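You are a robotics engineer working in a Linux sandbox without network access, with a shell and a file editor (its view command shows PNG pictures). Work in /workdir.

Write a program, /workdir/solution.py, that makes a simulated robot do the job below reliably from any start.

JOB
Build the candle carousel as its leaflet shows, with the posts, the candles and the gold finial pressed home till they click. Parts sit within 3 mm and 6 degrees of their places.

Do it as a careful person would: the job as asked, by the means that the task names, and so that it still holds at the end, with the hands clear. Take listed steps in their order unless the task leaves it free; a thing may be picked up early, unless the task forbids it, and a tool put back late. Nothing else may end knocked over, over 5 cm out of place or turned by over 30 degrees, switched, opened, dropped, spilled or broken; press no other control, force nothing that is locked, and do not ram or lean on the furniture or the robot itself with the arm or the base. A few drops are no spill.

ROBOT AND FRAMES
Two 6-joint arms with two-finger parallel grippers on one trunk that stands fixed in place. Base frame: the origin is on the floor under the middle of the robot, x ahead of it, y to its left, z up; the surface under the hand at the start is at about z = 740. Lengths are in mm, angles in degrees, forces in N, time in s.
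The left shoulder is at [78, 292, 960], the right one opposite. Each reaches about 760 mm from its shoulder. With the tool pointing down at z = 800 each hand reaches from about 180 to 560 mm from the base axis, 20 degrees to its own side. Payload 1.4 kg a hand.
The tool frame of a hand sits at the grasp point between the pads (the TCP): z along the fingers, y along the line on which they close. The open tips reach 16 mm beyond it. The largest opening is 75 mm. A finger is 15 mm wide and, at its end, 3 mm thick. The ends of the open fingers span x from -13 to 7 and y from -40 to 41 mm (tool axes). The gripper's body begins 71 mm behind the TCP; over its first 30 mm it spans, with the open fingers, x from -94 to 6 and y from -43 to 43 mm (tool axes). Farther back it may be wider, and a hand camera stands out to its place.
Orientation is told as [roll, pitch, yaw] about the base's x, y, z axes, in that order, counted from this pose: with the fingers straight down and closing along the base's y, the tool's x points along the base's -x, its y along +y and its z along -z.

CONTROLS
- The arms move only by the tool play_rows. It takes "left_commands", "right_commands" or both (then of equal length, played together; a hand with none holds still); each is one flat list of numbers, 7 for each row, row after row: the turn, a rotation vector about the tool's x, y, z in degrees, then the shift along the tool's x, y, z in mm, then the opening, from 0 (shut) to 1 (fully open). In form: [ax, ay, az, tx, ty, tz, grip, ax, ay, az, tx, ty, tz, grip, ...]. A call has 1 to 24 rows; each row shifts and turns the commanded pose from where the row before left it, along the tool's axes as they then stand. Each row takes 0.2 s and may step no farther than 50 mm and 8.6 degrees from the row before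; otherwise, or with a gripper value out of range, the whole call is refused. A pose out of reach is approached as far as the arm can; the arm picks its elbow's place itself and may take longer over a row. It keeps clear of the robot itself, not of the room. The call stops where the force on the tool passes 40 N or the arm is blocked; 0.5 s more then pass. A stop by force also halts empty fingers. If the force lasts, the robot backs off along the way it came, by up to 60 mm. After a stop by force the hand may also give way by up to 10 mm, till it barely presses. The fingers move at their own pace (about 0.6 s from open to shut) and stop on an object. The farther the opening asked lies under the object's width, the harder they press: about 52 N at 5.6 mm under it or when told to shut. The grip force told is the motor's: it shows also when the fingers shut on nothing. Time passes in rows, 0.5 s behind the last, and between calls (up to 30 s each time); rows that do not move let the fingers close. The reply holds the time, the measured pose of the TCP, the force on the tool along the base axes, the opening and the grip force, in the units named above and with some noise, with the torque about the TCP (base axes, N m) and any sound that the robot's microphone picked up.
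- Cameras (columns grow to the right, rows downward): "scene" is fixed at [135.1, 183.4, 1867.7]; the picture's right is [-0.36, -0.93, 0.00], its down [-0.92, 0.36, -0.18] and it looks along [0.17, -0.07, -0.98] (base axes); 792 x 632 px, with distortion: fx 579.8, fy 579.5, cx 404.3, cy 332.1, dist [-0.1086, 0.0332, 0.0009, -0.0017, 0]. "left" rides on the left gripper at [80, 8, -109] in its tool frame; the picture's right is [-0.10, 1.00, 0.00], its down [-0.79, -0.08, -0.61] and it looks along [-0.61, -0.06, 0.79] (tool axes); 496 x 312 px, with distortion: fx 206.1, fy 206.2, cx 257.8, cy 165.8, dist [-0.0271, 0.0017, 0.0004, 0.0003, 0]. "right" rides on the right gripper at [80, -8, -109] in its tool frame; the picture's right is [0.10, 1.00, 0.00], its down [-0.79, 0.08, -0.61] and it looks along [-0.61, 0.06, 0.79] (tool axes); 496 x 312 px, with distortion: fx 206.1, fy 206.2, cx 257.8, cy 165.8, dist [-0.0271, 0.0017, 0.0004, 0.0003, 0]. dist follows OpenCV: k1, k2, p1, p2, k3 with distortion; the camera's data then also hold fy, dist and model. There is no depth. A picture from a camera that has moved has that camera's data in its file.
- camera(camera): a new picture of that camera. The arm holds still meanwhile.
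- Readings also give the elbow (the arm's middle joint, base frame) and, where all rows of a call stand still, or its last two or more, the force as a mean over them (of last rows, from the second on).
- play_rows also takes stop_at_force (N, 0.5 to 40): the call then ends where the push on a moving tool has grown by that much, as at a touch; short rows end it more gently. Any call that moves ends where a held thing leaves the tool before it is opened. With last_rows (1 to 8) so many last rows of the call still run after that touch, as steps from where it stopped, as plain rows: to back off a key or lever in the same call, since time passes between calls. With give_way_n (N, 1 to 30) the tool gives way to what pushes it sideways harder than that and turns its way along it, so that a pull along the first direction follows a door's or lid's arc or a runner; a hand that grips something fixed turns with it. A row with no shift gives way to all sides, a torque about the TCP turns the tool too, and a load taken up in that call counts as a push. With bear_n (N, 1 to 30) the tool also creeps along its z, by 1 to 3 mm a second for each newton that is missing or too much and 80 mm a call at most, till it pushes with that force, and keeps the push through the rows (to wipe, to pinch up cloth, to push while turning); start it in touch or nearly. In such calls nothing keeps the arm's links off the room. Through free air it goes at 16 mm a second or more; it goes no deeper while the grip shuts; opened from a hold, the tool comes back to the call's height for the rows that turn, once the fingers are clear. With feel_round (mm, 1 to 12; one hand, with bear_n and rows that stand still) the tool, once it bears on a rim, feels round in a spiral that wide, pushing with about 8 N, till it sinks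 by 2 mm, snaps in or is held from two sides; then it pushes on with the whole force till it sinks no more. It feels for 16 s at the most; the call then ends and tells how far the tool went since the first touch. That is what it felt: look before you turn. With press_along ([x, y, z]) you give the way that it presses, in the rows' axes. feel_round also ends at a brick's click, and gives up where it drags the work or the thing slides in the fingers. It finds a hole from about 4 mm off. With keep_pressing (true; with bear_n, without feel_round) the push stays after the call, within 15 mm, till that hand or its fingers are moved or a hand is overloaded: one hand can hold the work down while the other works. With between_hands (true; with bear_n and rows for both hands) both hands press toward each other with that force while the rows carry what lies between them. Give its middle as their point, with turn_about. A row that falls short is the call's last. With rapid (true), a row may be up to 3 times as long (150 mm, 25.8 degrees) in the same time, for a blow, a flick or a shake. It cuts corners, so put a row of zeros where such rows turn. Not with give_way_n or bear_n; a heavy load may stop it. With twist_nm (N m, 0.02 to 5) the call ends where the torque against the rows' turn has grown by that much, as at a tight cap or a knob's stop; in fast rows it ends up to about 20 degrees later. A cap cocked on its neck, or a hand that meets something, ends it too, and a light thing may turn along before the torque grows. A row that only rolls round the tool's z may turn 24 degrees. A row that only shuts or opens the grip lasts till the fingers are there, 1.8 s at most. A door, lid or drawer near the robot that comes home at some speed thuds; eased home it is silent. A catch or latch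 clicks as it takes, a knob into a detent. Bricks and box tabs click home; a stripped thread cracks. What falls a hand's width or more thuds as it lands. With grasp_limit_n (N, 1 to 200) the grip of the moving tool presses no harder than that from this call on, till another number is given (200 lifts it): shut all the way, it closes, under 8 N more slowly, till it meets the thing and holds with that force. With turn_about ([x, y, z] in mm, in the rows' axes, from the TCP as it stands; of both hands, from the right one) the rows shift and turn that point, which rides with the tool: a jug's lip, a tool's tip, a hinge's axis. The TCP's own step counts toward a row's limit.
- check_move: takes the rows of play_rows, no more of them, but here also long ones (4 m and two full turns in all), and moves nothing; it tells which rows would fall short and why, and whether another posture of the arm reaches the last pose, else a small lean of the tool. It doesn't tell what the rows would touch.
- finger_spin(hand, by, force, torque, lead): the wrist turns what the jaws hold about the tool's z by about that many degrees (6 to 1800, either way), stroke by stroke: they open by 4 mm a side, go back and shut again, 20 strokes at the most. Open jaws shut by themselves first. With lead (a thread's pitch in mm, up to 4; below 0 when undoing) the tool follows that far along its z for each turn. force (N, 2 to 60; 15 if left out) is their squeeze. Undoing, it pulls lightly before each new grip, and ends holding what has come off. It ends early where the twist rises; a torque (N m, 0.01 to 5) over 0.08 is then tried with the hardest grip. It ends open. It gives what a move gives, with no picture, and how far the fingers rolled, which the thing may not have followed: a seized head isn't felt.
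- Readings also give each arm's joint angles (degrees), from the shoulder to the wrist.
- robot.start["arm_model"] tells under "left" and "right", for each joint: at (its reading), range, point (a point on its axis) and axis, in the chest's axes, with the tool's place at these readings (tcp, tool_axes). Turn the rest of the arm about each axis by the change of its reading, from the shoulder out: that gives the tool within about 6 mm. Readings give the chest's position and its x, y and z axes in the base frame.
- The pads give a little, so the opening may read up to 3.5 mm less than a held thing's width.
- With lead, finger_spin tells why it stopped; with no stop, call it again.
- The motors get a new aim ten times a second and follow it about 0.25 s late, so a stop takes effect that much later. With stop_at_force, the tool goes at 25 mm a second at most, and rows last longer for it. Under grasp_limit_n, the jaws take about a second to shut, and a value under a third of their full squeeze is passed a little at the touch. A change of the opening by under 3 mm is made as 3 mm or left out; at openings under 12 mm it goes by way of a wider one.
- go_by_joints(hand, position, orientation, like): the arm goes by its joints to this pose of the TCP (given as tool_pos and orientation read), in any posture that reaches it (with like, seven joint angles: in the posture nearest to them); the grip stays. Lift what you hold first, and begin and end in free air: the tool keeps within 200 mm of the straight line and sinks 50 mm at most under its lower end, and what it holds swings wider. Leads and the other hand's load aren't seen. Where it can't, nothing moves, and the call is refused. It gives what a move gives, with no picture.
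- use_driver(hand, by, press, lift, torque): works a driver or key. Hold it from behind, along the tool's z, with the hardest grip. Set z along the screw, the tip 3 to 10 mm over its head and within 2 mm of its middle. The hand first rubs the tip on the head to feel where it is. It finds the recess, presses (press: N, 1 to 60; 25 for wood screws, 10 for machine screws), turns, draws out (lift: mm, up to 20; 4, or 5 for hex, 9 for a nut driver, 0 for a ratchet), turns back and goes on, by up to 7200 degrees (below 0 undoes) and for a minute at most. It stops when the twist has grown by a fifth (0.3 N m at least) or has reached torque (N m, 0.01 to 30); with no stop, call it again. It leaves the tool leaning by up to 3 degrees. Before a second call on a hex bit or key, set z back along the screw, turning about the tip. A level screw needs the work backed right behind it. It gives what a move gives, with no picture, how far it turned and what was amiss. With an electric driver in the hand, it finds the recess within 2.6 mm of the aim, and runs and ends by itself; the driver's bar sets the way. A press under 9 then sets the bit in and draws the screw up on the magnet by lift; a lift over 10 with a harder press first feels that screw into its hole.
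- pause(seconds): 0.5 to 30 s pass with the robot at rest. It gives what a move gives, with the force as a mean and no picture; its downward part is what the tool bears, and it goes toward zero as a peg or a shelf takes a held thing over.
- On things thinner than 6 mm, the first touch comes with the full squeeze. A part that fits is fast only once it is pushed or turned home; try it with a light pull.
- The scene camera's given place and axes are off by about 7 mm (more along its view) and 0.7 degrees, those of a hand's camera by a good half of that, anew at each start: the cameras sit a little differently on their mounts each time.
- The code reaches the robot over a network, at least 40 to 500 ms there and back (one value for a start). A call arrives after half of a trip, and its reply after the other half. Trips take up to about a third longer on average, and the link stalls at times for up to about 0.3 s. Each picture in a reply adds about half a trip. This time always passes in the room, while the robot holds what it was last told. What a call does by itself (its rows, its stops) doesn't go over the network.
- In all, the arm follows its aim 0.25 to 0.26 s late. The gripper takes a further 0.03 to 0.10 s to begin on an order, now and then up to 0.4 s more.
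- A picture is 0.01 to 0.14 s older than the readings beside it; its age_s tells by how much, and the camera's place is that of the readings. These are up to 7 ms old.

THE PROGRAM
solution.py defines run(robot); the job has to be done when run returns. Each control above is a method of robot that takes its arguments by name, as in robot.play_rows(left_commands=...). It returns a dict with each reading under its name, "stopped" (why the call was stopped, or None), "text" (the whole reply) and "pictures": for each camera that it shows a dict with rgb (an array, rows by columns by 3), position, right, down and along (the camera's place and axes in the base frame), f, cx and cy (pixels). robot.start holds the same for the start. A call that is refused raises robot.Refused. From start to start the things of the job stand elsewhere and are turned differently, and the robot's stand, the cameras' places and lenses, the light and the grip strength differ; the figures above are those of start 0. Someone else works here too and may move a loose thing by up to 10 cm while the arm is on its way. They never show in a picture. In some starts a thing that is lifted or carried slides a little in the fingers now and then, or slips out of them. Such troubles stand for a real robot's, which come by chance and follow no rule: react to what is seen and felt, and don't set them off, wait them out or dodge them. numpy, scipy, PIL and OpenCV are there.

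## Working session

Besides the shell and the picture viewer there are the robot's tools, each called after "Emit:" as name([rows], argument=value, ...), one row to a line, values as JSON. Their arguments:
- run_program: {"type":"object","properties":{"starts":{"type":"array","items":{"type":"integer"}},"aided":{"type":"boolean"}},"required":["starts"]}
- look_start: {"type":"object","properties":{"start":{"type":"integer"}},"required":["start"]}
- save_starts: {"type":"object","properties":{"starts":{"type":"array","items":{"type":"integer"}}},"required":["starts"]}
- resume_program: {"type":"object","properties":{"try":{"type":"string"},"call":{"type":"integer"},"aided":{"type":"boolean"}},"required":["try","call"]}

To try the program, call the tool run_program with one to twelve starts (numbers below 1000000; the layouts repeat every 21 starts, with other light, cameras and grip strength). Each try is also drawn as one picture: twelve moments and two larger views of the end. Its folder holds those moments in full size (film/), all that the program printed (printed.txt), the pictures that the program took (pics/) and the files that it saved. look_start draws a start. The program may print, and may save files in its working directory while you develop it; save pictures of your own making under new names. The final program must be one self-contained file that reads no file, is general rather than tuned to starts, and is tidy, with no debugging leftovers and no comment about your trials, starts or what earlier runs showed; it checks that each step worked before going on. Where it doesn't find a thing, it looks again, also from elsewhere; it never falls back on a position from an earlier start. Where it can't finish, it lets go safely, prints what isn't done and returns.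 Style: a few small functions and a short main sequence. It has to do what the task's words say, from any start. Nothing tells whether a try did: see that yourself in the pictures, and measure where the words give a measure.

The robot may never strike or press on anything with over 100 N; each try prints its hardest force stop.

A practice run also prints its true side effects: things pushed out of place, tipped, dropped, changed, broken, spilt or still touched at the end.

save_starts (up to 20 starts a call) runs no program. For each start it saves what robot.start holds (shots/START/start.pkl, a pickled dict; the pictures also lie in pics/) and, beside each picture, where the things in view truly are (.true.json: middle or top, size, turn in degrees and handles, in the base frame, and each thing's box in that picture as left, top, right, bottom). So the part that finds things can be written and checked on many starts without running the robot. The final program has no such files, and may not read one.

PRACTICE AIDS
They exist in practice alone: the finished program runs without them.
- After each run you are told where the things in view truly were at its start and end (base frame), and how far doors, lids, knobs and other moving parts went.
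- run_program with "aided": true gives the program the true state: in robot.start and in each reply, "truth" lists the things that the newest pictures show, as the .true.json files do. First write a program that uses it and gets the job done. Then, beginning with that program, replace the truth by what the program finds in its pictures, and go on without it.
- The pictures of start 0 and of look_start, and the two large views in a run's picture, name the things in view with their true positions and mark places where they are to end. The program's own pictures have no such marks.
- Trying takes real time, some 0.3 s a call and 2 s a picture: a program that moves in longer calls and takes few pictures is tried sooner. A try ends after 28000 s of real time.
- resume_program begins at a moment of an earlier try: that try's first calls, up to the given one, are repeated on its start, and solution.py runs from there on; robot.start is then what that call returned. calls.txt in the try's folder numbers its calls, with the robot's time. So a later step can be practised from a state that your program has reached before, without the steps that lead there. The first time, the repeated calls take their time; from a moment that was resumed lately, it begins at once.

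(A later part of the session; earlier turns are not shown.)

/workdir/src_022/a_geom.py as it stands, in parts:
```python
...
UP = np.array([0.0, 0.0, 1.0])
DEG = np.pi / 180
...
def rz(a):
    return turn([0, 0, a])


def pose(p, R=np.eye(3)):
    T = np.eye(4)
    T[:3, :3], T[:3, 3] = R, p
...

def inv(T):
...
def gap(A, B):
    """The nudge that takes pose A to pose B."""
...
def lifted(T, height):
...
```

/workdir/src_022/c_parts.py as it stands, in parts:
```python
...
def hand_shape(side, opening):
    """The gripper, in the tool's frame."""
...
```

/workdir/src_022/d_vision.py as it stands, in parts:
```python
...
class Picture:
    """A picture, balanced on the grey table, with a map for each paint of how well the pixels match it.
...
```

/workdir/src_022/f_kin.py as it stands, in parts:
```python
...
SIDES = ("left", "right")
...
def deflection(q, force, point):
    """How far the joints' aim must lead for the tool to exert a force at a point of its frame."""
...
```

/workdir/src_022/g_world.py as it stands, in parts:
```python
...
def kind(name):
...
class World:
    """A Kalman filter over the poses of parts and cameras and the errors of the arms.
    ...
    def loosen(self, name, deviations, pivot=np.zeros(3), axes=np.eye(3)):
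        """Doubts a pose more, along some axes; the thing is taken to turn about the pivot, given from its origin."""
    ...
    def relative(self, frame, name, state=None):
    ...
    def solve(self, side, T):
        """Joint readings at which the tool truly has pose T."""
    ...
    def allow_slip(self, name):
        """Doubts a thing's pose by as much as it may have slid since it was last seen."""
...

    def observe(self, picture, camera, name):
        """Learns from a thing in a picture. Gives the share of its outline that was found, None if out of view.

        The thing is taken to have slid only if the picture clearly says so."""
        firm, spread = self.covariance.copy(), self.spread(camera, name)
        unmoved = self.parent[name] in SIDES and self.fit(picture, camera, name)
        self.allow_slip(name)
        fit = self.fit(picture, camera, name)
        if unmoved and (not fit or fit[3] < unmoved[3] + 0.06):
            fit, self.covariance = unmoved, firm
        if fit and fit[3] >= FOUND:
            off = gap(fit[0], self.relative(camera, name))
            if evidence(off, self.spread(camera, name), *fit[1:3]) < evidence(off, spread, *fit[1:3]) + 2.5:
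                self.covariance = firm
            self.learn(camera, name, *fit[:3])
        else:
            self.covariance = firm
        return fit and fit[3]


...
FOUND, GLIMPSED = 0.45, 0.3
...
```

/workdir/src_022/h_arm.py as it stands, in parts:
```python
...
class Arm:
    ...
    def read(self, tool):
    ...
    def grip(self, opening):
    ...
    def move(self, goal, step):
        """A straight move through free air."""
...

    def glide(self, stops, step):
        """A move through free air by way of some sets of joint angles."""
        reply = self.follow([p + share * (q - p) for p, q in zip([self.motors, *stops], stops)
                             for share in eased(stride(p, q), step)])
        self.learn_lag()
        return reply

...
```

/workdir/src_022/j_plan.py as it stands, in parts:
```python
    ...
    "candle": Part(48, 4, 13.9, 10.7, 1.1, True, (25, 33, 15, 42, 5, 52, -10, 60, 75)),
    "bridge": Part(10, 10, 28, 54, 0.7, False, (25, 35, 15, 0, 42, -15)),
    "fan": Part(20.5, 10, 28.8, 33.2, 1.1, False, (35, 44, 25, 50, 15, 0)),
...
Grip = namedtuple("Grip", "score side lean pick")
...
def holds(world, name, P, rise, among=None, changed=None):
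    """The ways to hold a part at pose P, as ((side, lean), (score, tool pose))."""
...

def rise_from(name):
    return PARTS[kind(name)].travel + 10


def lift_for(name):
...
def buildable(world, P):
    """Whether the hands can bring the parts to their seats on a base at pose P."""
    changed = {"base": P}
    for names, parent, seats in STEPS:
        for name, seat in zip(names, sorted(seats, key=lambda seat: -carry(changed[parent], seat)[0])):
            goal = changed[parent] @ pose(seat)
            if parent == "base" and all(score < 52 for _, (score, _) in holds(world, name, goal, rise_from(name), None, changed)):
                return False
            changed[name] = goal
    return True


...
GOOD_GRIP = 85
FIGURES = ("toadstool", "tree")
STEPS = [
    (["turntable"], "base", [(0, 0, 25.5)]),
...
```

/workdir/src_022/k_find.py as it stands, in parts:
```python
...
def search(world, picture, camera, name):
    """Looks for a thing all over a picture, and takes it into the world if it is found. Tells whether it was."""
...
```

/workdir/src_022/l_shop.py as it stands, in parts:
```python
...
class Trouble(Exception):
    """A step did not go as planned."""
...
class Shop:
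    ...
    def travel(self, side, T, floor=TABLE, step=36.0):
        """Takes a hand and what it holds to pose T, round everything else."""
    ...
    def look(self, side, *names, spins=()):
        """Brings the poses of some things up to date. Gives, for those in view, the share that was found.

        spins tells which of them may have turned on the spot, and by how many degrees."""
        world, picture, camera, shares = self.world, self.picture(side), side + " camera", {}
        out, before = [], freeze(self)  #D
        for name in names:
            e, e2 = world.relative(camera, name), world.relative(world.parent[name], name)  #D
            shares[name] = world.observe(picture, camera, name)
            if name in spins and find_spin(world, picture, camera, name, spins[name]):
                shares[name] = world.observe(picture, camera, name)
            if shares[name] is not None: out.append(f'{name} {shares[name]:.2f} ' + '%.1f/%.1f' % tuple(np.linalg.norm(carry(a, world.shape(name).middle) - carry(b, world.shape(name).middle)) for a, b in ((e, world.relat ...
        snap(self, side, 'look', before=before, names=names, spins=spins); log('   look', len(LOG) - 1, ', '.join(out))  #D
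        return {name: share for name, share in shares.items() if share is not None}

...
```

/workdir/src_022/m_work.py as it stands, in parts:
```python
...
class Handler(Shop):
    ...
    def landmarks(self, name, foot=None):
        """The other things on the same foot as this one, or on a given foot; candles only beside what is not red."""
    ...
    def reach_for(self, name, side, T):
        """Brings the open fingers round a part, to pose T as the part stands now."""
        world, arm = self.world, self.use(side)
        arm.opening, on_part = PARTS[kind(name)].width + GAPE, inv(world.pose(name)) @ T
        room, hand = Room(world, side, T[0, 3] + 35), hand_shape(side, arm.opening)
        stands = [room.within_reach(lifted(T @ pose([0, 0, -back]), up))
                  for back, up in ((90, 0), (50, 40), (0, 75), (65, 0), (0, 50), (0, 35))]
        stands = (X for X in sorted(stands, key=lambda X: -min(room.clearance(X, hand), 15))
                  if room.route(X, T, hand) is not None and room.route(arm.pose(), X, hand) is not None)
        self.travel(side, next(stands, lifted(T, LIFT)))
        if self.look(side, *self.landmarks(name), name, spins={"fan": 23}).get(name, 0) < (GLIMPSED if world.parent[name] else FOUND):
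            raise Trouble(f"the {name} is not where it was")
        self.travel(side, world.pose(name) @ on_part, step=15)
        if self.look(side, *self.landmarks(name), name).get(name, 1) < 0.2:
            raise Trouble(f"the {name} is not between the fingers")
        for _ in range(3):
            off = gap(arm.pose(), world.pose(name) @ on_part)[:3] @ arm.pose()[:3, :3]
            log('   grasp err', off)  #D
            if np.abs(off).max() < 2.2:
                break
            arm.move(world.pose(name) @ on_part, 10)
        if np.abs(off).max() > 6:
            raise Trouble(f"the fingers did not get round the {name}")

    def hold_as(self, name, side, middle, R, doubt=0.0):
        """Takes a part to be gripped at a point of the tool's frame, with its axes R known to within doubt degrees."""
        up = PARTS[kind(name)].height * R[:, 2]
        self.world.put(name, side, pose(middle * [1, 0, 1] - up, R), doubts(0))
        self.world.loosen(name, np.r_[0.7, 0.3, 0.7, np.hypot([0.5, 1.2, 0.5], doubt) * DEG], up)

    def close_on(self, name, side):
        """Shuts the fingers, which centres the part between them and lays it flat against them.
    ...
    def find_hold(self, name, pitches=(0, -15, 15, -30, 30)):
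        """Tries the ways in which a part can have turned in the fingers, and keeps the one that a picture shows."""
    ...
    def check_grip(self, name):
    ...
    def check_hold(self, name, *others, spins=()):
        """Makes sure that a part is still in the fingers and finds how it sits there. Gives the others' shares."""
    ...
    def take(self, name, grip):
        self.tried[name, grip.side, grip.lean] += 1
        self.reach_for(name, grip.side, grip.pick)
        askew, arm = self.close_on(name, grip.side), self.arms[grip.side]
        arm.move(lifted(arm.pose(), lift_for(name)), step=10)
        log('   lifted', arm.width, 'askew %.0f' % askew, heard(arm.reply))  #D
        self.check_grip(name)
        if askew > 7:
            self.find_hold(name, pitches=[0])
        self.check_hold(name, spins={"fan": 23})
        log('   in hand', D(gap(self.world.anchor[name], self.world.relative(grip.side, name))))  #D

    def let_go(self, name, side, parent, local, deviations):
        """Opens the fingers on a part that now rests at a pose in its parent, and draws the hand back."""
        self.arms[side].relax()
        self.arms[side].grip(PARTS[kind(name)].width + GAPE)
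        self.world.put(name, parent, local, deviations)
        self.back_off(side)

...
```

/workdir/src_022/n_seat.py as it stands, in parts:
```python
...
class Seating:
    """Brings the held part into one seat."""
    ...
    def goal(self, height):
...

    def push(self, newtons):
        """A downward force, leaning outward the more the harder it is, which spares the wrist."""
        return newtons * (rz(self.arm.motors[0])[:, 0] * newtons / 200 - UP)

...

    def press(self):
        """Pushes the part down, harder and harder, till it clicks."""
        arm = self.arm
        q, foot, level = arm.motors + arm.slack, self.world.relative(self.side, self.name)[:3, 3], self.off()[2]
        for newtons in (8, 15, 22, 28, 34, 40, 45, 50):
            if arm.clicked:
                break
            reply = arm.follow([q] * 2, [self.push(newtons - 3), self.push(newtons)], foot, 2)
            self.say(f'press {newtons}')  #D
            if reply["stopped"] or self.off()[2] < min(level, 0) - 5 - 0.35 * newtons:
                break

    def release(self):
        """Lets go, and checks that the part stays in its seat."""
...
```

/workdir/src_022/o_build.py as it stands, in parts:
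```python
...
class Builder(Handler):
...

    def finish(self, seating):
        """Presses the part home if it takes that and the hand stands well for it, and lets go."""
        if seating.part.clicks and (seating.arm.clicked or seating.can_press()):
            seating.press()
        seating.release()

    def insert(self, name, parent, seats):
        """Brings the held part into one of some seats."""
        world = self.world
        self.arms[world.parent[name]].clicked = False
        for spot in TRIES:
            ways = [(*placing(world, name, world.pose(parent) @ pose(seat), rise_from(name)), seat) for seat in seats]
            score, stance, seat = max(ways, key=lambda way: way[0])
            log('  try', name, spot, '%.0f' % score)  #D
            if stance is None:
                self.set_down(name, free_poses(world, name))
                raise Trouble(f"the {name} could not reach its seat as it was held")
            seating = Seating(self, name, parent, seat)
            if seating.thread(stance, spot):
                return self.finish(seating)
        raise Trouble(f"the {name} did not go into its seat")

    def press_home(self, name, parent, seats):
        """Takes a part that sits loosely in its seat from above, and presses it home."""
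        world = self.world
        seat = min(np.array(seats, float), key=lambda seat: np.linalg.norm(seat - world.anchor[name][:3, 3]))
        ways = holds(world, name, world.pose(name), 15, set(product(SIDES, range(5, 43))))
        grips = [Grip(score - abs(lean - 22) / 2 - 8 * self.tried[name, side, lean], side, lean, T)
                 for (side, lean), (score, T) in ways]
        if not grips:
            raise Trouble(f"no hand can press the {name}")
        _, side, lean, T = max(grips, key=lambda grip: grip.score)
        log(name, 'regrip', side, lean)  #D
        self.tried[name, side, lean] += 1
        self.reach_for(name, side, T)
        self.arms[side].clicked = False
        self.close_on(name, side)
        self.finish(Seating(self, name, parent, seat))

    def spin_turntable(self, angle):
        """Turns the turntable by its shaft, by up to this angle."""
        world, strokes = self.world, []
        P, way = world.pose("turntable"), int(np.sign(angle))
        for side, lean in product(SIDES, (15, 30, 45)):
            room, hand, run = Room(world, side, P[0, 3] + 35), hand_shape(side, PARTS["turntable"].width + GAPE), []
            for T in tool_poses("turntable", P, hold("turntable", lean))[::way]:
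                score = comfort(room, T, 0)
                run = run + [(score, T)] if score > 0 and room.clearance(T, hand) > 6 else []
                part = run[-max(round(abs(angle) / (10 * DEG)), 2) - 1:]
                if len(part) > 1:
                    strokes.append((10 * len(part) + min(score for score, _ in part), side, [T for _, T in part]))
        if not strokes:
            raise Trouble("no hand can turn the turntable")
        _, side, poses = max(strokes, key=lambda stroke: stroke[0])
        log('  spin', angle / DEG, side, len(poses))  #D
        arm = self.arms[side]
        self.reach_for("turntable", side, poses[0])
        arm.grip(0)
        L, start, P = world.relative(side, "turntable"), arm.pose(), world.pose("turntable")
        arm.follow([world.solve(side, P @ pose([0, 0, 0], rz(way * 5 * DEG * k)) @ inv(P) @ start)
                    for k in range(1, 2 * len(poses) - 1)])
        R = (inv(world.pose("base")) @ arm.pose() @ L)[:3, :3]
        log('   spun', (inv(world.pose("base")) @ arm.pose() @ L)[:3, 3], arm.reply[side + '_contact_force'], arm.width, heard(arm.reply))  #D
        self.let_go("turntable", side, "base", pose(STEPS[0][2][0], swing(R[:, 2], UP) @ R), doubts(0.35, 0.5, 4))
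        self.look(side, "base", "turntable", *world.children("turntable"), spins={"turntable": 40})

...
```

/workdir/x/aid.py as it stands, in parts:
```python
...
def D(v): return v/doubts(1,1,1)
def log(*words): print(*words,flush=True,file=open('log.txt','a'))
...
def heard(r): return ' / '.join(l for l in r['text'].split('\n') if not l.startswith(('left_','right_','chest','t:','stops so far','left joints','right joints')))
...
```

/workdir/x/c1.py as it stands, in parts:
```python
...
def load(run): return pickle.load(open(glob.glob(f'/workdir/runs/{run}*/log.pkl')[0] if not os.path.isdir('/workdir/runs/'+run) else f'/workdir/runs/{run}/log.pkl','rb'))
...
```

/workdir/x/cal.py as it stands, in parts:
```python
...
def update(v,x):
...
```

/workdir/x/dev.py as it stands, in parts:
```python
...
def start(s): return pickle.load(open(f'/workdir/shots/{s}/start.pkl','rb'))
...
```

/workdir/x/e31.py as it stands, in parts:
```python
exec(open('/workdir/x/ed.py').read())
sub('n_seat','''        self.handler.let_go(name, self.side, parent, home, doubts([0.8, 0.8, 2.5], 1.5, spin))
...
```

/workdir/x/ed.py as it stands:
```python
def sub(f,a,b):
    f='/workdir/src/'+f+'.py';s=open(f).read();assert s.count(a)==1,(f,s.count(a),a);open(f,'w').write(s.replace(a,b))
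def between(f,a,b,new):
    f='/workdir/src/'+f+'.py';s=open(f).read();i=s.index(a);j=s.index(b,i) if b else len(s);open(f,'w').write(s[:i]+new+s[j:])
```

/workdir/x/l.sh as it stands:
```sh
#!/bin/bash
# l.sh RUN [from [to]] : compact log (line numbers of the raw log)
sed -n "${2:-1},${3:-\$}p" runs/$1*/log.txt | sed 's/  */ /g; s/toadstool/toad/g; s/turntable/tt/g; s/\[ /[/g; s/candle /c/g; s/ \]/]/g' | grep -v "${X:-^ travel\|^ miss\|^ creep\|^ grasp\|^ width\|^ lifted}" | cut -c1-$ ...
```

View /workdir/v/s.png

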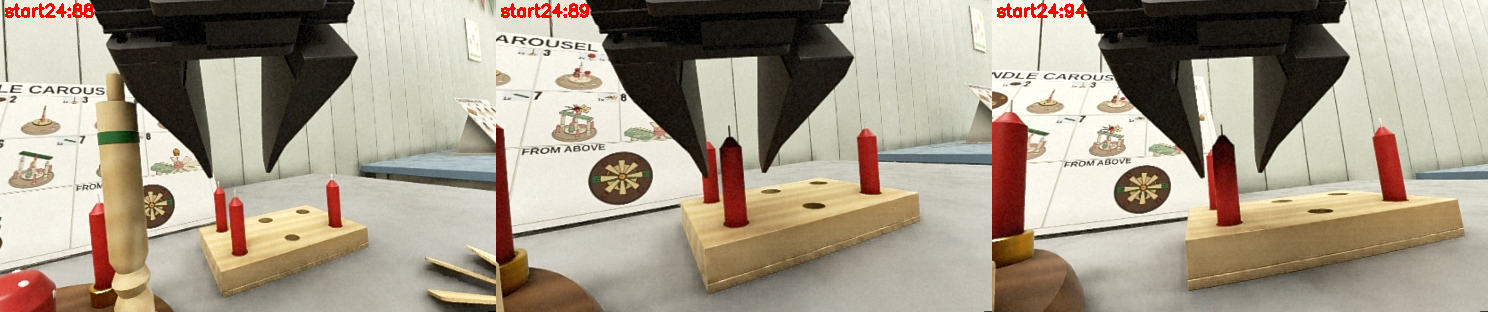

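```bash
cd /workdir && n=$(grep -n "does not show in its seat" runs/022_start21/log.txt | head -1 | cut -d: -f1) && X='^ miss\|^ creep\|^ travel' W=200 x/l.sh 022_start21 $((n-22)) $((n+20)); n=$(grep -n "^SLIPPED" runs/022_start21/log.txt | head -1 | cut -d: -f1) && X='^ miss\|^ creep' W=200 x/l.sh 022_start21 $((n-7)) $((n+14)); python3 x/c2.py 022 | cut -c1-250; python3 - <<'EOF'
import glob,re,collections,numpy as np
S=collections.defaultdict(list)
for f in glob.glob('/workdir/runs/022*/log.txt'):
    held=None
    for l in open(f):
        m=re.match(r'(turntable|toadstool \d|tree|post \d|candle \d|bridge|fan|finial) ',l)
        if m: cur=m[1]
        if 'lifted' in l: held=cur
        if l.startswith(('TROUBLE','    in [')) or ' sink ' in l: held=None
        m=held and re.search(r'look \d+ .*'+held+r' ([\d.]+)',l)
        if m: S[held.split()[0]].append(float(m[1]))
for k,v in S.items(): print(k,len(v),np.percentile(v,[0,2,10,50]).round(2))
EOF
```

```text
 look 120 finial 0.74 1.8/0.3
 grasp err [-3.95 -1.29 0.19]
 grasp err [-3.83 -2.17 -0.43]
 grasp err [-3.72 -2.13 -0.26]
 width 20.6 51.7 
 lifted 20.2 askew 0 
 look 121 finial 0.77 0.6/0.6
 in hand [0.21 -0.46 -0.04 -0.02 1.18 -0.09]
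 try finial (0, 0) 54
 look 122 tt 0.58 2.0/0.0, bridge 0.62 1.1/0.1, post 1 0.83 0.9/0.0, fan 0.67 0.3/0.2
 hover [-3.03 0.7 7.95] tilt 0.1 F [-2. -2. 3.] t 718.8 
 look 123 tt 0.75 0.5/0.0, bridge 0.63 0.4/0.1, post 1 0.93 0.1/0.0, post 2 0.93 0.1/0.0, fan 0.65 0.2/0.2
 drop [-2.9 0.16 3.1] tilt 0.4 F [-2. -2. 2.] t 721.1 
 sink [-2.44 -0.41 1.84] tilt 0.4 F [-2. -2. 2.] t 722.9 
 sink [-2.08 -0.69 1.31] tilt 0.9 F [-4. -3. 4.] t 724.3 
 look 124 tt 0.75 1.1/0.0, bridge 0.64 0.4/0.0, post 1 0.92 0.1/0.0, post 2 0.90 0.2/0.0, fan 0.65 0.9/0.8
 in [-1.64 -0.58 2.54] tilt 1.2 F [2. 3. 0.] t 725.2 
 look 125 fan 0.65 1.4/0.1
 seated finial [-0. 0. 0. -0. 0. -0.] clicked False False
TROUBLE the finial does not show in its seat
 survey right 126 bridge 1.00, fan 0.64
 search finial 0.49 tt [460.1 190.19 953.74]
 survey scene 127 base 0.81, block 0.98, tt 0.50, bridge 0.82, c1 0.75, c4 0.74, fan 0.77, tree 0.70
finial regrip left 25
 spin of fan -0 0.77 next 0.05
 look 128 base 0.92 0.4/0.0, tt 1.00 0.0/0.0, bridge 0.63 0.2/0.0, post 2 0.93 0.1/0.0, c1 0.85 0.2/0.0, c3 0.79 0.1/0.0, fan 0.85 0.3/0.1, finial 0.94 0.4/0.3
 look 129 base 0.84 1.5/0.0, tt 1.00 0.1/0.0, bridge 0.64 0.4/0.0, post 2 0.61 0.1/0.0, c1 0.78 0.1/0.0, fan 0.82 0.1/0.0, finial 0.86 0.1/0.1
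 grasp err [0.95 -0.66 3.08]
 grasp err [-0.23 0.16 0.25]
 width 20.2 52.1 
 press 8 [-0.98 0.23 0.3] tilt 0.5 F [-0. -0. 6.] t 763.3 
 press 15 [-0.47 0.18 -0.53] tilt 0.4 F [0. -0. 12.] t 764.7 
 press 22 [0.48 0.6 -2.67] tilt 0.8 F [-3. 0. 17.] t 766.1 heard: snap
 look 130 base 0.96 0.4/0.0, tt 1.00 0.0/0.0, bridge 0.59 0.4/0.0, post 2 0.64 0.2/0.0, c1 0.85 0.0/0.0, c3 0.70 0.1/0.1, fan 0.84 0.3/0.1, finial 0.97 0.3/0.3
 seated finial [-0.13 -0.24 0.19 -0.41 -0.25 -0.01] clicked True True
BUILT None
 travel left 1 err [-1.11 0.46 -2.14] t 559.8 
 look 95 bridge 0.69 0.7/0.1
 grasp err [-1.16 0.88 -1.82]
 width 27.2 52.4 
 !! stopped in row 12 (left hand): the held thing left the tool; the commanded pose is now the measured one
 ASTRAY stopped in row 12 (left hand): the held thing left the tool; the commanded pose is now the measured one stopped in row 12 (left hand): the held thing left the tool; the commanded pose is now t
 lifted 0.0 askew 0 
SLIPPED bridge [227.91 245.62 794.79] 
TROUBLE the bridge is lost
 survey left 96 base 0.78, block 1.00, finial 0.91, tt 0.85, post 1 0.83, c1 0.89, c2 0.94, c4 0.96, toad 2 0.83, tree 0.89
 search bridge 0.94 None [235.2 242.35 746.87]
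 survey scene 97 base 0.83, block 0.99, fan 0.94, bridge 0.95, finial 0.79, tt 0.61, post 1 0.50, post 2 0.57, c1 0.64, c2 0.75, c3 0.61, c4 0.65, toad 1 0.65, toad 2 0.81, tree 0.78
 survey scene 98 base 0.84, block 0.98, fan 0.95, bridge 0.95, finial 0.78, tt 0.62, post 1 0.54, post 2 0.61, c1 0.71, c2 0.83, c3 0.61, c4 0.57, toad 1 0.70, toad 2 0.81, tree 0.78
bridge 96 left 25 t 570.1
 travel left 1 err [-2.34 1.33 -1.91] t 575.0 
 look 99 bridge 1.00 0.2/0.0
 travel left 1 err [-2.46 0.3 -0.99] t 580.0 
 look 100 bridge 0.79 0.7/0.2
 grasp err [-1.22 1.81 -0.19]
 width 27.0 51.8 
 lifted 27.0 askew 0 
 look 101 bridge 0.82 0.3/0.3
022_start11
  turntable 110 l 20 t61     att  1 in  1 mean [ 0.1 -0.2 -1. ] sd  seated[-0.2  0.2 -0.4]
  toad 1 111 r 46 t107       att  1 in  1 mean [ 1.7 -0.5  0.2] sd  seated[ 0.8 -0.3  0.6]
  toad 2 104 l 46 t158       att  1 in  1 mean [ 1.  -0.4  0.3] sd  seated[-0.1 -0.3  0.6]
  tree 104 r 50 t245         att  1 in  1 mean [0.5 0.1 0.3] sd  seated[ 0.  -0.1  0.5]
  post 2 104 r 45 t306       att  1 in  1 mean [ 1.  -0.6  2.1] sd  snap15 seated[-0.  -0.9 -0.9]
  post 1 110 r 25 t349       att  2 in  1 mean [1.  0.1 1. ] sd  snap28 seated[ 0.5 -0.4 -0.8]
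  candle 1 94 r 60 t401      att  2 in  1 mean [0.7 1.5 2.2] sd  seated[ 0.1 -0.2  1.1] T T snap22 seated[-0.   0.2  0.3]
  candle 3 107 r 25 t529     att  1 in  1 mean [0.6 0.2 1.4] sd  snap22 seated[0.1 0.  0.1]
  candle 2 109 r 33 t579     att  2 in  1 mean [ 0.7 -0.1  1.4] sd  snap22 seated[-0.1  0.   0.3]
  candle 4 109 r 33 t636     att  1 in  1 mean [1.1 0.3 1.1] sd  snap22 seated[-0.1 -0.1  0.3]
  bridge 101 r 42 t683       att  1 in  1 mean [ 0.4  1.2 -0.6] sd  seated[0.2 0.3 0.3]
  fan 89 r 44 t745           att  1 in  1 mean [ 1.9  0.  -0.1] sd  seated[-1.2 -0.1 -0.1]
  finial 100 l 70 t815       att  1 in  1 mean [ 1.9 -0.4  3. ] sd  seated[-0.2 -0.1  2.2] snap22 seated[-0.2 -0.   0.2]
022_start13
  turntable 109 l 30 t61     att  1 in  1 mean [ 0.1 -0.1 -0.3] sd  seated[ 0.1 -0.1 -0.3]
  toad 2 111 l 46 t105       att  1 in  1 mean [1.6 0.3 0.2] sd  seated[ 0.3 -0.1 -0.1]
  toad 1 109 r 46 t142       att  1 in  1 mean [1.1 0.7 0.1] sd  seated[-0.   0.1  0.3]
  tree 88 l 50 t198          att  1 in  1 mean [ 0.7 -0.6  1.1] sd  seated[ 0.8 -1.   0.5]
  post 1 110 r 25 t258       att  1 in  1 mean [0.7 0.1 0.9] sd  snap22 seated[-0.3  0.2 -0.7]
  post 2 107 r 35 t307       att  1 in  1 mean [ 0.9 -0.1  1. ] sd  snap28 seated[ 0.1  0.1 -0.4]
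  candle 3 100 r 25 t350     att  1 in  1 mean [0.8 0.2 4.2] sd  snap22 seated[0. 0. 0.]
  candle 4 95 l 60 t393      att  1 in  1 mean [ 0.4 -0.8  0.9] sd  seated[0.1 0.4 1.2] snap22 seated[-0.2  0.1  0.1]
  candle 1 109 r 33 t475     att  2 in  1 mean [ 0.8 -0.4  1.4] sd  snap22 seated[ 0.6 -0.2 -0. ]
  candle 2 109 r 33 t545     att  1 in  1 mean [ 1.3 -0.1  1.1] sd  snap22 seated[ 0.1 -0.2 -0.1]
  bridge 105 l 35 t585       att  1 in  1 mean [ 0.8 -1.4 -0.2] sd  seated[ 0.2 -0.5  0.3]
  fan 89 l 44 t658           att  1 in  1 mean [2.8 0.  0.3] sd  seated[ 0.4 -0.8 -0.1]
  finial 106 l 84 t705       att  1 in  1 mean [ 3.2 -0.1  3.4] sd  seated[ 0.3 -0.2  1.9] snap28 seated[ 0.3 -0.1  1.2]
022_start14
  turntable 110 l 20 t62     att  1 in  1 mean [-0.3  0.  -0.6] sd  seated[-0.1 -0.2 -0.4]
  toad 2 111 r 46 t109       att  1 in  1 mean [ 0.9 -0.8  0.1] sd  seated[0.5 0.  0.8]
  tree 107 l 46 t161         att  1 in  1 mean [ 0.9 -0.2  0.1] sd  seated[0.4 0.3 0.3]
  toad 1 95 r 50 t209        att  1 in  1 mean [ 0.8 -0.2  0.6] sd  seated[0.2 0.3 0.6]
  post 2 110 r 25 t268       att  1 in  1 mean [ 0.7 -0.2  1.2] sd  snap28 seated[-0.   0.1  0.1]
  post 1 107 r 35 t308       att  1 in  1 mean [ 1.2 -0.3  1.1] sd  snap15 seated[-0.   1.1 -1.2]
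  candle 3 108 l 25 t353     att  1 in  1 mean [ 0.3 -0.1  1.5] sd  snap22 seated[-0.  -0.  -0.1]
  candle 2 103 l 33 t416     att  1 in  1 mean [ 0.7 -1.2  1.5] sd  snap22 seated[-0.1 -0.   0.5]
  candle 4 110 r 25 t463     att  1 in  1 mean [0.2 0.3 2.6] sd  snap15 seated[0.2 0.2 0.1]
  candle 1 109 r 25 t515     att  1 in  1 mean [0.9 0.1 1.2] sd  snap15 seated[ 0.   0.2 -0.2]
  bridge 99 l 35 t556        att  1 in  1 mean [ 0.5 -1.2 -0.2] sd  seated[ 0.6 -0.  -0.4]
  fan 91 l 44 t634           att  1 in  1 mean [1.5 0.1 0.3] sd  seated[ 0.7 -0.   0.5]
  finial 105 l 70 t683       att  2 in  2 mean [ 4.6 -0.5  3.4] sd [0.8 0.4 0.5] seated[0.  0.2 2.1] snap28 seated[ 0.3 -0.3  1. ]
022_start15
  turntable 109 l 30 t131    att  1 in  1 mean [-0.3 -0.1  1.7] sd  seated[-0.4  0.4  0.3]
  toad 2 111 r 46 t203       att  1 in  1 mean [ 1.3 -0.6  0. ] sd  seated[0.2 0.1 0.4]
  toad 1 107 l 46 t267       att  1 in  1 mean [2.4 0.4 1.6] sd  seated[1.2 1.5 0.5]
  tree 98 r 46 t326          att  1 in  1 mean [2.1 0.3 0.5] sd  seated[0.8 0.3 0.5]
  post 2 104 r 45 t394       att  1 in  1 mean [ 1.4 -0.6  3. ] sd  snap15 seated[ 0.2 -0.8 -1.1]
  post 1 110 r 25 t461       att  1 in  1 mean [0.3 0.1 0.8] sd  snap28 seated[ 0.4 -0.4 -0.7]
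  candle 2 94 l 52 t519      att  1 in  1 mean [ 0.4 -0.7  4.7] sd  seated[-0.1  0.4  1.3] T T seated[-0.  -0.3  0.4] T snap22 seated[ 0.3 -0.6  0.3]
  candle 1 108 r 25 t698     att  1 in  1 mean [ 0.  -0.1  2.9] sd  snap22 seated[0. 0. 0.]
  candle 4 109 r 25 t768     att  1 in  1 mean [ 0.7 -0.2  1.4] sd  snap22 seated[ 0.  -0.1 -0.4]
  candle 3 110 r 25 t825     att  1 in  1 mean [ 0.3 -0.1  1.4] sd  snap22 seated[ 0.   0.2 -0. ]
  bridge 95 r 42 t879        att  1 in  1 mean [ 0.9  0.2 -0.3] sd  seated[-0.  -0.3 -0.1]
  fan 90 r 35 t948           att  1 in  1 mean [2.1 0.1 0.9] sd  seated[-0.1 -0.3  0.5]
  finial 105 l 56 t1027      att  1 in  1 mean [ 2.1 -0.2  2.5] sd  seated[ 0.1 -0.4  2.2] snap28 seated[0.2 0.1 1.2]
022_start17
  turntable 104 l 50 t122    att  1 in  1 mean [-0.1  0.1  1. ] sd  seated[0.5 0.3 0.3]
  toad 2 111 r 46 t177       att  1 in  1 mean [ 1.1 -0.5  0.1] sd  seated[ 0.5 -0.1  0.8]
  toad 1 109 l 46 t229       att  2 in  1 mean [2.2 0.4 0.5] sd  seated[1.  0.9 0.4]
  tree 77 r 46 t291          att  0 in  0 mean  sd  
  tree 107 r 46 t327         att  1 in  1 mean [-0.1  0.5  0.4] sd  seated[-0.1 -0.3  0.4]
  post 2 107 r 35 t365       att  1 in  1 mean [ 0.8 -0.   0.6] sd  snap15 seated[-0.1 -0.7 -1. ]
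  post 1 110 r 25 t407       att  2 in  1 mean [1.  0.  1.1] sd  snap28 seated[ 0.2 -0.5 -0.8]
  candle 1 94 r 60 t464      att  1 in  1 mean [0.6 0.4 1.4] sd  seated[ 0.  -0.1  0.7] snap22 seated[-0.  -0.  -0.1]
  candle 2 106 r 25 t528     att  1 in  1 mean [0.9 0.  1.2] sd  snap22 seated[0.3 0.1 0.2]
  candle 4 109 r 33 t562     att  1 in  1 mean [ 1.2 -0.3  1. ] sd  snap22 seated[ 0.   0.2 -0. ]
  candle 3 110 r 25 t609     att  1 in  1 mean [0.7 0.1 1.3] sd  snap22 seated[-0.1  0.1  0.1]
  bridge 98 r 42 t646        att  1 in  1 mean [-0.5  0.1 -0.4] sd  seated[-0.4  0.5 -0.5]
  fan 93 r 44 t696           att  1 in  1 mean [-0.5  0.1  0.1] sd  seated[ 0.3 -0.1  0.1]
  finial 105 l 62 t785       att  2 in  1 mean [1.5 0.4 2.5] sd  seated[0.1 0.  1.9] snap22 seated[ 0.1 -0.3 -0.2]
022_start2
  turntable 110 l 20 t63     att  1 in  1 mean [-0.1 -0.2 -0.8] sd  seated[ 0.1 -0.1 -0.4]
  toad 1 110 l 46 t109       att  1 in  1 mean [ 1.4 -0.6  0.1] sd  seated[ 0.7 -0.6  0.4]
  toad 2 105 l 46 t151       att  1 in  1 mean [-0.  -1.1  0.3] sd  seated[ 0.2 -0.   0.5]
  tree 103 r 46 t192         att  1 in  1 mean [0.8 0.1 0.4] sd  seated[0.2 0.6 0.4]
  post 1 105 r 35 t251       att  2 in  1 mean [0.8 0.1 2.5] sd  snap8 seated[-0.   0.8 -1.5]
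  post 2 110 r 25 t311       att  2 in  1 mean [0.3 0.1 1.6] sd  snap22 seated[-0.4  0.3 -0.8]
  candle 3 95 l 52 t363      att  1 in  1 mean [ 0.5 -1.1  0.9] sd  seated[ 0.1 -0.   1.2] T T snap15 seated[0.  0.1 0.4]
  candle 1 109 r 25 t466     att  1 in  1 mean [1.  0.1 1.3] sd  snap22 seated[-0.1 -0.   0.2]
  candle 4 109 r 33 t521     att  1 in  1 mean [ 0.3 -0.1  2.8] sd  snap15 seated[-0.  -0.   0.2]
  candle 2 110 r 25 t560     att  1 in  1 mean [0.4 0.3 1.6] sd  snap22 seated[0.  0.  0.3]
  bridge 99 r 42 t599        att  1 in  1 mean [1.3 0.1 0.1] sd  seated[-0.2  0.6 -0.2]
  fan 91 r 35 t648           att  1 in  1 mean [1.7 0.1 0.4] sd  seated[ 0.3  0.1 -0.1]
  finial 106 l 70 t716       att  1 in  1 mean [ 4.4 -1.5  3. ] sd  seated[-0.   0.2  2.2] snap22 seated[ 0.2 -0.2  1.4]
022_start21
  turntable 110 l 20 t64     att  1 in  1 mean [-0.  0. -1.] sd  seated[-0.3  0.1 -0.3]
  toad 1 108 l 46 t112       att  1 in  1 mean [ 2.5 -0.2  0.2] sd  seated[0.8 0.7 0.5]
  toad 2 103 l 46 t152       att  1 in  1 mean [0.9 0.8 0.4] sd  seated[0.1 0.1 0.3]
  tree 100 l 46 t218         att  1 in  1 mean [ 0.1 -0.1  0.5] sd  seated[-0.1  0.2 -0.1]
  post 2 105 l 35 t259       att  1 in  1 mean [ 0.5 -0.4  1.1] sd  snap22 seated[ 0.1 -0.7 -0.7]
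  post 1 107 r 35 t297       att  1 in  1 mean [ 0.2 -0.   0.9] sd  snap28 seated[ 0.2  0.3 -0.3]
  candle 2 110 l 25 t348     att  1 in  1 mean [0.8 0.1 1.3] sd  snap22 seated[ 0.   0.3 -0.2]
  candle 3 110 l 25 t405     att  1 in  1 mean [ 0.8 -0.1  1.4] sd  snap22 seated[-0.  -0.4 -0.2]
  candle 1 110 r 25 t441     att  1 in  1 mean [-1.2 -0.4 -8.8] sd  snap22 seated[-0.1  0.1  0.1]
  candle 4 109 l 25 t493     att  1 in  1 mean [ 1.4 -0.2  1.1] sd  snap22 seated[-0.1 -0.1  0.1]
  bridge 96 l 15 t550        att  0 in  0 mean  sd  T
  bridge 96 l 25 t570        att  1 in  1 mean [-0.3  0.8 -0.3] sd  seated[-0.   0.8 -0.2]
  fan 90 l 35 t622           att  1 in  1 mean [-0.   0.3  0.1] sd  seated[ 0.  -0.1  0.1]
  finial 101 r 100 t675      att  1 in  1 mean [-1.6 -0.6  2.5] sd  seated[-0.  0.  0.] T snap22 seated[-0.1 -0.2  0.2]
022_start22
  turntable 110 l 20 t65     att  1 in  1 mean [-0.2  0.  -0.6] sd  seated[ 0.  -0.4 -0.3]
  toad 1 111 l 46 t117       att  1 in  1 mean [ 2.  -0.3 -0.1] sd  seated[0.7 0.3 0.5]
  tree 106 r 46 t157         att  1 in  1 mean [ 3.  -1.6  0.7] sd  seated[1.1 2.7 0.9]
  toad 2 97 l 50 t213        att  2 in  1 mean [0.4 0.1 0.8] sd  seated[0.1 0.2 0.4]
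  post 1 110 r 25 t299       att  1 in  0 mean  sd  seated[-0.2  0.3 -0.7]
  post 2 103 l 60 t349       att  1 in  1 mean [ 1.3 -0.1  0.9] sd  seated[-0.  -0.3  1. ] snap15 seated[ 0.3  0.4 -0.8]
  candle 4 93 l 42 t434      att  1 in  1 mean [ 0.6 -0.7  0.9] sd  seated[0.  0.3 1.1] seated[-0.   0.2  1.1] seated[0.  0.3 1.1] snap15 seated[-0.  -0.   0.3]
  candle 3 96 l 42 t555      att  1 in  1 mean [ 0.6 -0.8  0.8] sd  seated[-0.1  0.3  1.8] T snap15 seated[-0.1 -0.3 -0. ]
  candle 1 110 r 25 t653     att  1 in  1 mean [1.  0.3 1.1] sd  snap22 seated[0.  0.2 0.2]
  candle 2 109 r 33 t709     att  3 in  1 mean [ 1.3 -0.5  2. ] sd  snap22 seated[-0.3 -0.3 -0.1] T T T T T T T T T T T T
022_start24
  turntable 110 l 20 t62     att  1 in  1 mean [0.6 0.2 0.5] sd  seated[0.1 0.5 0. ]
  toad 1 110 r 46 t121       att  1 in  1 mean [0.8 0.4 0.7] sd  seated[0.2 0.  0.5]
  toad 2 108 l 46 t182       att  1 in  1 mean [ 0.1 -0.1  1.3] sd  seated[ 0.2 -0.1  0.1]
  tree 107 l 46 t278         att  3 in  1 mean [ 0.8 -0.   0.2] sd  seated[-0.1 -0.3  0.3]
  post 1 110 r 25 t367       att  2 in  1 mean [ 1.2 -0.3  1.3] sd  snap28 seated[-0.4  0.4 -0.9]
  post 2 110 r 25 t432       att  2 in  1 mean [ 0.6 -0.2  1.8] sd  snap28 seated[-0.1  0.7 -1.2]
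  candle 4 109 r 25 t490     att  3 in  1 mean [0.6 0.  2.6] sd  snap22 seated[-0.  -0.1  0.4]
  candle 3 93 l 52 t557      att  0 in  0 mean  sd  T
  candle 3 92 l 60 t591      att  1 in  1 mean [ 0.4 -0.9  1.3] sd  seated[0.1 0.5 0.6] snap22 seated[-0.1  0.1  0. ]
  candle 2 110 r 25 t660     att  1 in  1 mean [0.9 0.4 1. ] sd  snap22 seated[0.  0.1 0.1]
  candle 1 109 r 33 t713     att  1 in  1 mean [ 0.7 -0.3  1.3] sd  snap22 seated[ 0.  -0.2  0.3]
  bridge 101 l 35 t753       att  1 in  1 mean [ 0.1 -0.7 -0.9] sd  seated[ 0.5 -0.3 -0.5]
  fan 89 r 35 t817           att  1 in  1 mean [-0.8 -0.2  0.7] sd  seated[ 0.7 -0.3  0.3]
  finial 106 l 70 t895       att  1 in  1 mean [1.1 0.3 2.7] sd  seated[-0.2 -0.4  1.9] snap28 seated[ 0.5 -0.1 -0.1]
022_start26
  turntable 110 l 20 t62     att  1 in  1 mean [-0.3  0.1 -0.6] sd  seated[-0.1  0.1 -0.9]
  toad 2 111 l 46 t114       att  1 in  1 mean [1.2 1.1 0. ] sd  seated[-0.5  0.5  0.1]
  tree 107 r 46 t156         att  1 in  1 mean [0.1 0.2 0.3] sd  seated[-0.   0.2  0.3]
  toad 1 100 l 46 t209       att  1 in  1 mean [ 0.6 -0.9  1.1] sd  seated[0.2 0.4 0.1]
  post 2 110 r 25 t278       att  1 in  1 mean [1.2 0.5 1.1] sd  snap28 seated[ 0.3 -0.3 -0.9]
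  post 1 110 r 25 t330       att  1 in  1 mean [ 0.9 -0.2  0.9] sd  snap28 seated[-0.4 -1.  -1.6]
  candle 2 108 r 25 t374     att  1 in  1 mean [0.5 0.1 1.3] sd  snap22 seated[0. 0. 0.]
  candle 4 103 l 42 t416     att  1 in  1 mean [ 0.9 -1.   1.1] sd  snap22 seated[ 0.1 -0.2 -0.3]
  candle 1 109 r 33 t475     att  1 in  1 mean [ 1.3 -0.3  1. ] sd  snap22 seated[0. 0. 0.]
  candle 3 109 r 33 t528     att  1 in  1 mean [1.6 0.2 1. ] sd  snap22 seated[ 0.3  0.4 -0.2]
  bridge 107 l 35 t568       att  1 in  1 mean [ 0.8 -0.8 -0.3] sd  seated[-0.6  0.1 -0.2]
  fan 90 r 35 t626           att  1 in  1 mean [1.5 0.4 0.2] sd  seated[ 0.5 -0.3  0. ]
  finial 105 l 56 t701       att  1 in  1 mean [3.  0.5 2.3] sd  seated[ 0.2 -0.2  2.2] snap15 seated[ 0.1 -0.   0.6]
022_start29
  turntable 110 l 20 t90     att  1 in  1 mean [-0.2  0.  -0.8] sd  seated[ 0.1  0.4 -0.8]
  toad 2 111 r 46 t124       att  1 in  1 mean [ 0.9 -0.1  2.3] sd  seated[ 0.4 -0.3  0.4]
  toad 1 111 l 46 t179       att  1 in  1 mean [ 1.  -0.4  0.3] sd  seated[ 0.1 -0.1  0.2]
  tree 107 l 46 t255         att  1 in  1 mean [ 1.  -0.2  0.1] sd  seated[-0.1  0.2  0.5]
  post 1 107 l 35 t297       att  1 in  1 mean [0.5 0.1 0.8] sd  snap15 seated[-0.2 -0.4 -0.4]
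  post 2 104 l 45 t337       att  1 in  1 mean [0.3 0.  0.8] sd  snap22 seated[ 0.1  0.1 -0.7]
  candle 1 106 l 25 t376     att  1 in  1 mean [0.3 0.2 2.7] sd  snap22 seated[0.5 0.1 0.1]
  candle 3 108 l 25 t420     att  2 in  1 mean [0.4 0.  1.2] sd  snap22 seated[-0. -0.  0.]
  candle 2 109 l 33 t477     att  1 in  1 mean [ 1.1 -0.   1.1] sd  snap22 seated[-0.2  0.2  0. ]
  candle 4 109 l 33 t517     att  1 in  1 mean [0.7 0.1 1.3] sd  snap22 seated[-0.2  0.   0.2]
  bridge 86 l 35 t580        att  1 in  1 mean [ 0.2 -0.4 -0.4] sd  seated[-0.3  0.1 -0.4]
  fan 91 l 44 t625           att  1 in  1 mean [ 1.5 -0.2  0.4] sd  seated[ 0.3  0.1 -0.1]
  finial 103 l 56 t674       att  3 in  1 mean [ 0.7 -0.4  2.6] sd  seated[0.1 0.3 2. ] snap22 seated[0.1 0.5 0. ]
022_start9
  turntable 109 l 30 t68     att  1 in  1 mean [ 0.3 -0.1 -0.8] sd  seated[-0.4 -0.7  0.6]
  toad 1 110 l 46 t120       att  1 in  1 mean [ 2.1 -0.2  0.4] sd  seated[ 1.  -0.6  0.4]
  toad 2 105 r 46 t170       att  3 in  1 mean [-1.2 -0.3  1.1] sd  seated[-0.2 -0.9  0.4]
  tree 98 l 46 t270          att  2 in  1 mean [-0.3  0.7  0.9] sd  seated[-0.1 -0.3  0.2]
  post 2 110 r 25 t342       att  1 in  1 mean [0.8 0.3 1.3] sd  snap22 seated[-0.1 -0.1  0.6]
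  post 1 110 r 25 t404       att  1 in  1 mean [0.4 0.1 1.2] sd  snap15 seated[-0.1  0.5 -1. ]
  candle 4 107 r 15 t450     att  1 in  1 mean [0.7 0.3 1.5] sd  snap22 seated[-0.1 -0.2  0.2]
  candle 1 102 r 33 t494     att  2 in  1 mean [0.4 0.1 4.5] sd  snap22 seated[ 0.1 -0.1 -0. ]
  candle 3 110 r 25 t595     att  1 in  1 mean [1.  0.5 1.2] sd  snap22 seated[0.  0.1 0.4]
  candle 2 109 r 33 t640     att  1 in  1 mean [0.8 0.  1.3] sd  snap22 seated[-0.1 -0.2  0.3]
  bridge 98 r 35 t684        att  1 in  1 mean [-0.8 -0.4 -0.4] sd  seated[ 0.2 -0.5 -0.7]
  fan 89 l 50 t750           att  1 in  1 mean [3.1 0.4 0. ] sd  seated[-0.1 -0.3 -0.4]
  finial 102 l 56 t821       att  1 in  1 mean [3.2 0.2 2.4] sd  seated[0.2 0.1 2.1] snap15 seated[-0.4 -0.4 -0.2]
turntable 48 [0.42 0.45 0.57 0.64]
toadstool 82 [0.57 0.7  0.79 0.87]
tree 41 [0.57 0.64 0.69 0.79]
post 87 [0.61 0.64 0.68 0.73]
candle 165 [0.73 0.8  0.87 0.95]
bridge 62 [0.63 0.71 0.75 0.94]
fan 46 [0.68 0.68 0.71 0.76]
finial 36 [0.43 0.43 0.54 0.8 ]
```

```bash
cd /workdir && cat > x/e32.py <<'EOF'
exec(open('/workdir/x/ed.py').read())
# A, G
between('m_work','''        if self.look(side, *self.landmarks(name), name, spins={"fan": 23})''','''    def hold_as(''','''        shares = self.look(side, *self.landmarks(name), name, spins={"fan": 23})
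        if shares.get(name, max(shares.values(), default=0)) < (GLIMPSED if world.parent[name] else FOUND):
            raise Trouble(f"the {name} is not where it was")
        self.travel(side, world.pose(name) @ on_part, step=15)
        if self.look(side, *self.landmarks(name), name).get(name, 1) < 0.2:
            raise Trouble(f"the {name} is not between the fingers")
        if arm.settle(world.pose(name) @ on_part) > 6:
            raise Trouble(f"the fingers did not get round the {name}")

''')
sub('h_arm','''    def glide(self''','''    def settle(self, goal):
        """Corrects the tool's place, aiming beyond the goal where the arm stays short. Gives the mm that are left."""
        beyond = np.zeros(3)
        for count in range(4):
            off = gap(self.pose(), goal)[:3]
            left = np.abs(off @ goal[:3, :3]).max()
            log('   grasp err', off)  #D
            if left < 2.2 or count == 3:
                return left
            beyond = np.clip(beyond + 0.6 * off * (count > 0), -7, 7)
            self.move(pose(beyond) @ goal, 10)

    def glide(self''')
# B
between('n_seat','    def push(self','    def press(','')
sub('n_seat','[self.push(newtons - 3), self.push(newtons)]','[push(q, newtons - 3), push(q, newtons)]')
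sub('j_plan','''def rise_from(name):''','''def push(q, newtons):
    """A downward force for an arm at joint angles q, leaning outward the more the harder it is, which spares the wrist."""
    return newtons * (rz(q[0])[:, 0] * newtons / 200 - UP)


def can_press(world, name, side, T):
    """Whether the wrist is stiff enough to press a part down, with the tool at pose T."""
    q, foot = world.solve(side, T), (inv(T) @ world.pose(name))[:3, 3]
    return np.abs(deflection(q, push(q, 40), foot)[3:]).max() < 19 * DEG


def choose_press(world, name, tried):
    """The best grip for pressing home a part that stands in its seat, or None."""
    ways = holds(world, name, world.pose(name), 15, set(product(SIDES, range(5, 43))))
    grips = [Grip(score - abs(lean - 22) / 2 + 20 * can_press(world, name, side, T) - 8 * tried[name, side, lean],
                  side, lean, T) for (side, lean), (score, T) in ways]
    return max(grips, key=lambda grip: grip.score, default=None)


def rise_from(name):''')
between('o_build','    def finish(','    def insert(','')
sub('o_build','''                return self.finish(seating)
''','''                if seating.part.clicks and can_press(world, name, seating.side, seating.arm.pose()):
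                    seating.press()
                return seating.release()
''')
between('o_build','''        ways = holds(world, name, world.pose(name), 15''','    def spin_turntable(','''        grip = choose_press(world, name, self.tried)
        if grip is None:
            raise Trouble(f"no hand can press the {name}")
        log(name, 'regrip', *grip[1:3])  #D
        self.tried[name, grip.side, grip.lean] += 1
        self.reach_for(name, grip.side, grip.pick)
        self.arms[grip.side].clicked = False
        self.close_on(name, grip.side)
        seating = Seating(self, name, parent, seat)
        seating.press()
        seating.release()

''')
# C, D
sub('g_world','''    def observe(self, picture, camera, name):''','''    def follow_slide(self, picture, camera, name):
        """Follows a long part that has slid far down through the fingers, which its straight sides would hide."""
        anchor, firm, scores = self.anchor[name], self.covariance.copy(), {}
        self.allow_slip(name)
        for slide in range(0, 49, 12):
            self.anchor[name] = anchor @ pose(-slide * UP)
            fit = self.fit(picture, camera, name)
            scores[slide] = (fit[3] if fit else 0) - 0.08 * bool(slide)
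        slide = max(scores, key=lambda slide: scores[slide] * (slide == 0 or scores[slide] > FOUND))
        self.scores = scores  #D
        if slide: log('   SLID', name, slide, scores)  #D
        self.anchor[name] = anchor @ pose(-slide * UP)
        if not slide:
            self.covariance = firm

    def observe(self, picture, camera, name):''')
sub('l_shop','''            shares[name] = world.observe(picture, camera, name)
            if name in spins''','''            if world.parent[name] == side and kind(name) in LONG:
                world.follow_slide(picture, camera, name)
            shares[name] = world.observe(picture, camera, name)
            if name in spins''')
sub('j_plan','''FIGURES = ("toadstool", "tree")''','''FIGURES = ("toadstool", "tree")
LONG = ("turntable", "post")''')
between('m_work','''        arm.move(lifted(arm.pose(), lift_for(name)), step=10)''','''    def let_go(''','''        clear = self.world.pose(name)[2, 3] + lift_for(name)
        arm.move(lifted(arm.pose(), lift_for(name)), step=10)
        log('   lifted', arm.width, 'askew %.0f' % askew, heard(arm.reply))  #D
        self.check_grip(name)
        if askew > 7:
            self.find_hold(name, pitches=[0])
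        self.check_hold(name, spins={"fan": 23})
        log('   in hand', D(gap(self.world.anchor[name], self.world.relative(grip.side, name))))  #D
        if (short := clear - self.world.pose(name)[2, 3]) > 10:
            arm.move(lifted(arm.pose(), short), step=10)
            self.check_hold(name)

''')
# E
sub('j_plan','(25, 35, 15, 0, 42, -15)','(25, 35, 15, 0, 42, -15, 46, 50)')
sub('j_plan','''            if parent == "base" and all(score < 52 for _, (score, _) in holds(world, name, goal, rise_from(name), None, changed)):
                return False''','''            ways = holds(world, name, goal, rise_from(name) + 12 * (name == "bridge"), None, changed)
            if parent == "base" and all(score < 55 for _, (score, _) in ways):
                return False''')
# F
sub('g_world','''        self.allow_slip(name)
        fit = self.fit(picture, camera, name)
        if unmoved''','''        self.allow_slip(name)
        if name == "base" and camera != "scene camera":
            self.loosen(self.parent[camera] + " offsets", np.full(6, 0.25 * DEG))
        fit = self.fit(picture, camera, name)
        if unmoved''')
sub('g_world','''The thing is taken to have slid only if the picture clearly says so."""''','''The thing is taken to have slid, or the arm to be further off than thought, only if the picture clearly says so."""''')
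EOF
python3 x/e32.py; cat > x/t10.py <<'EOF'
exec(open('/workdir/x/t8.py').read().rsplit("if __na"+"me__",1)[0])
def log(*a): pass
def at(L,i,s):
    e=L[i];W=World(start(s%21));Wv,A,rest=pickle.loads(e['before']);vars(W).update(Wv)
    for x in SIDES: W.hands[x]=hand_shape(x,round(A[x]['width']*4)/4)
    return W,Picture(e['pic'],list(e['tints'])),e
if __name__=='__main__':
    L=load('022_start15')
    for i in (72,78):
        W,p,e=at(L,i,15);a=W.pose('base');print(i,W.observe(p,'left camera','base'),gap(a,W.pose('base'))[:3])
    for run,s in (('022_start15',15),('022_start9',9),('022_start24',24),('022_start2',2)):
        L=load(run);res={}
        for i,e in enumerate(L):
            for n in e.get('names',()):
                if kind(n) in LONG and pickle.loads(e['before'])[0]['parent'].get(n)==e['side']:
                    out=[]
                    for up in (0,19,32):
                        W,p,_=at(L,i,s);a=W.pose(n);W.anchor[n]=W.anchor[n]@pose(up*UP);W.follow_slide(p,e['side']+' camera',n);f=W.observe(p,e['side']+' camera',n);out.append('%.0f'%gap(a,W.pose(n))[2])
                    res.setdefault(kind(n),[]).append('/'.join(out))
        print(run,res)
EOF
python3 x/t10.py
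```

```text
72 0.90210265 [-3.29  0.93  0.01]
78 0.6861613 [11.34 -1.54  0.02]
022_start15 {'turntable': ['-34/-34/-33', '-32/-32/32', '-10/-12/-11', '-2/-2/-2', '0/1/1', '0/1/0', '0/3/0', '0/2/0'], 'post': ['-0/-0/-0', '0/0/0', '0/0/0', '0/0/0', '-0/-0/-0', '-1/-1/-1', '-0/-1/-1', '-0/-0/-0', '-0/-0/-0', '-0/-0/-0']}
022_start9 {'turntable': ['-0/0/1', '0/1/0', '0/0/0', '0/0/2'], 'post': ['-0/-0/-0', '0/0/0', '0/0/0', '0/0/0', '0/0/0', '-0/-1/-1', '-0/-0/-0', '0/0/0', '0/0/0', '-0/-0/-0']}
022_start24 {'turntable': ['0/1/1', '0/0/0', '0/0/-1', '-0/0/0', '0/0/0'], 'post': ['-0/0/0', '0/0/0', '0/0/0', '0/-0/0', '-0/0/0', '-0/-0/-0', '0/0/0', '-0/-0/-0', '-0/-1/-0', '0/0/0', '0/0/0', '0/0/0', '0/0/0', '0/0/0', '0/0/0', '-0/-0/-0']}
022_start2 {'turntable': ['-0/-0/2', '0/1/0', '0/1/1', '0/2/0'], 'post': ['-1/-1/-1', '0/0/0', '0/0/0', '0/0/0', '0/0/0', '-0/0/0', '0/0/0', '-0/-0/-0', '0/-0/-0', '-0/-0/-0', '0/-0/0', '0/0/0', '-0/0/0', '-0/-0/-0', '0/-0/-0', '-0/-0/-1']}
```

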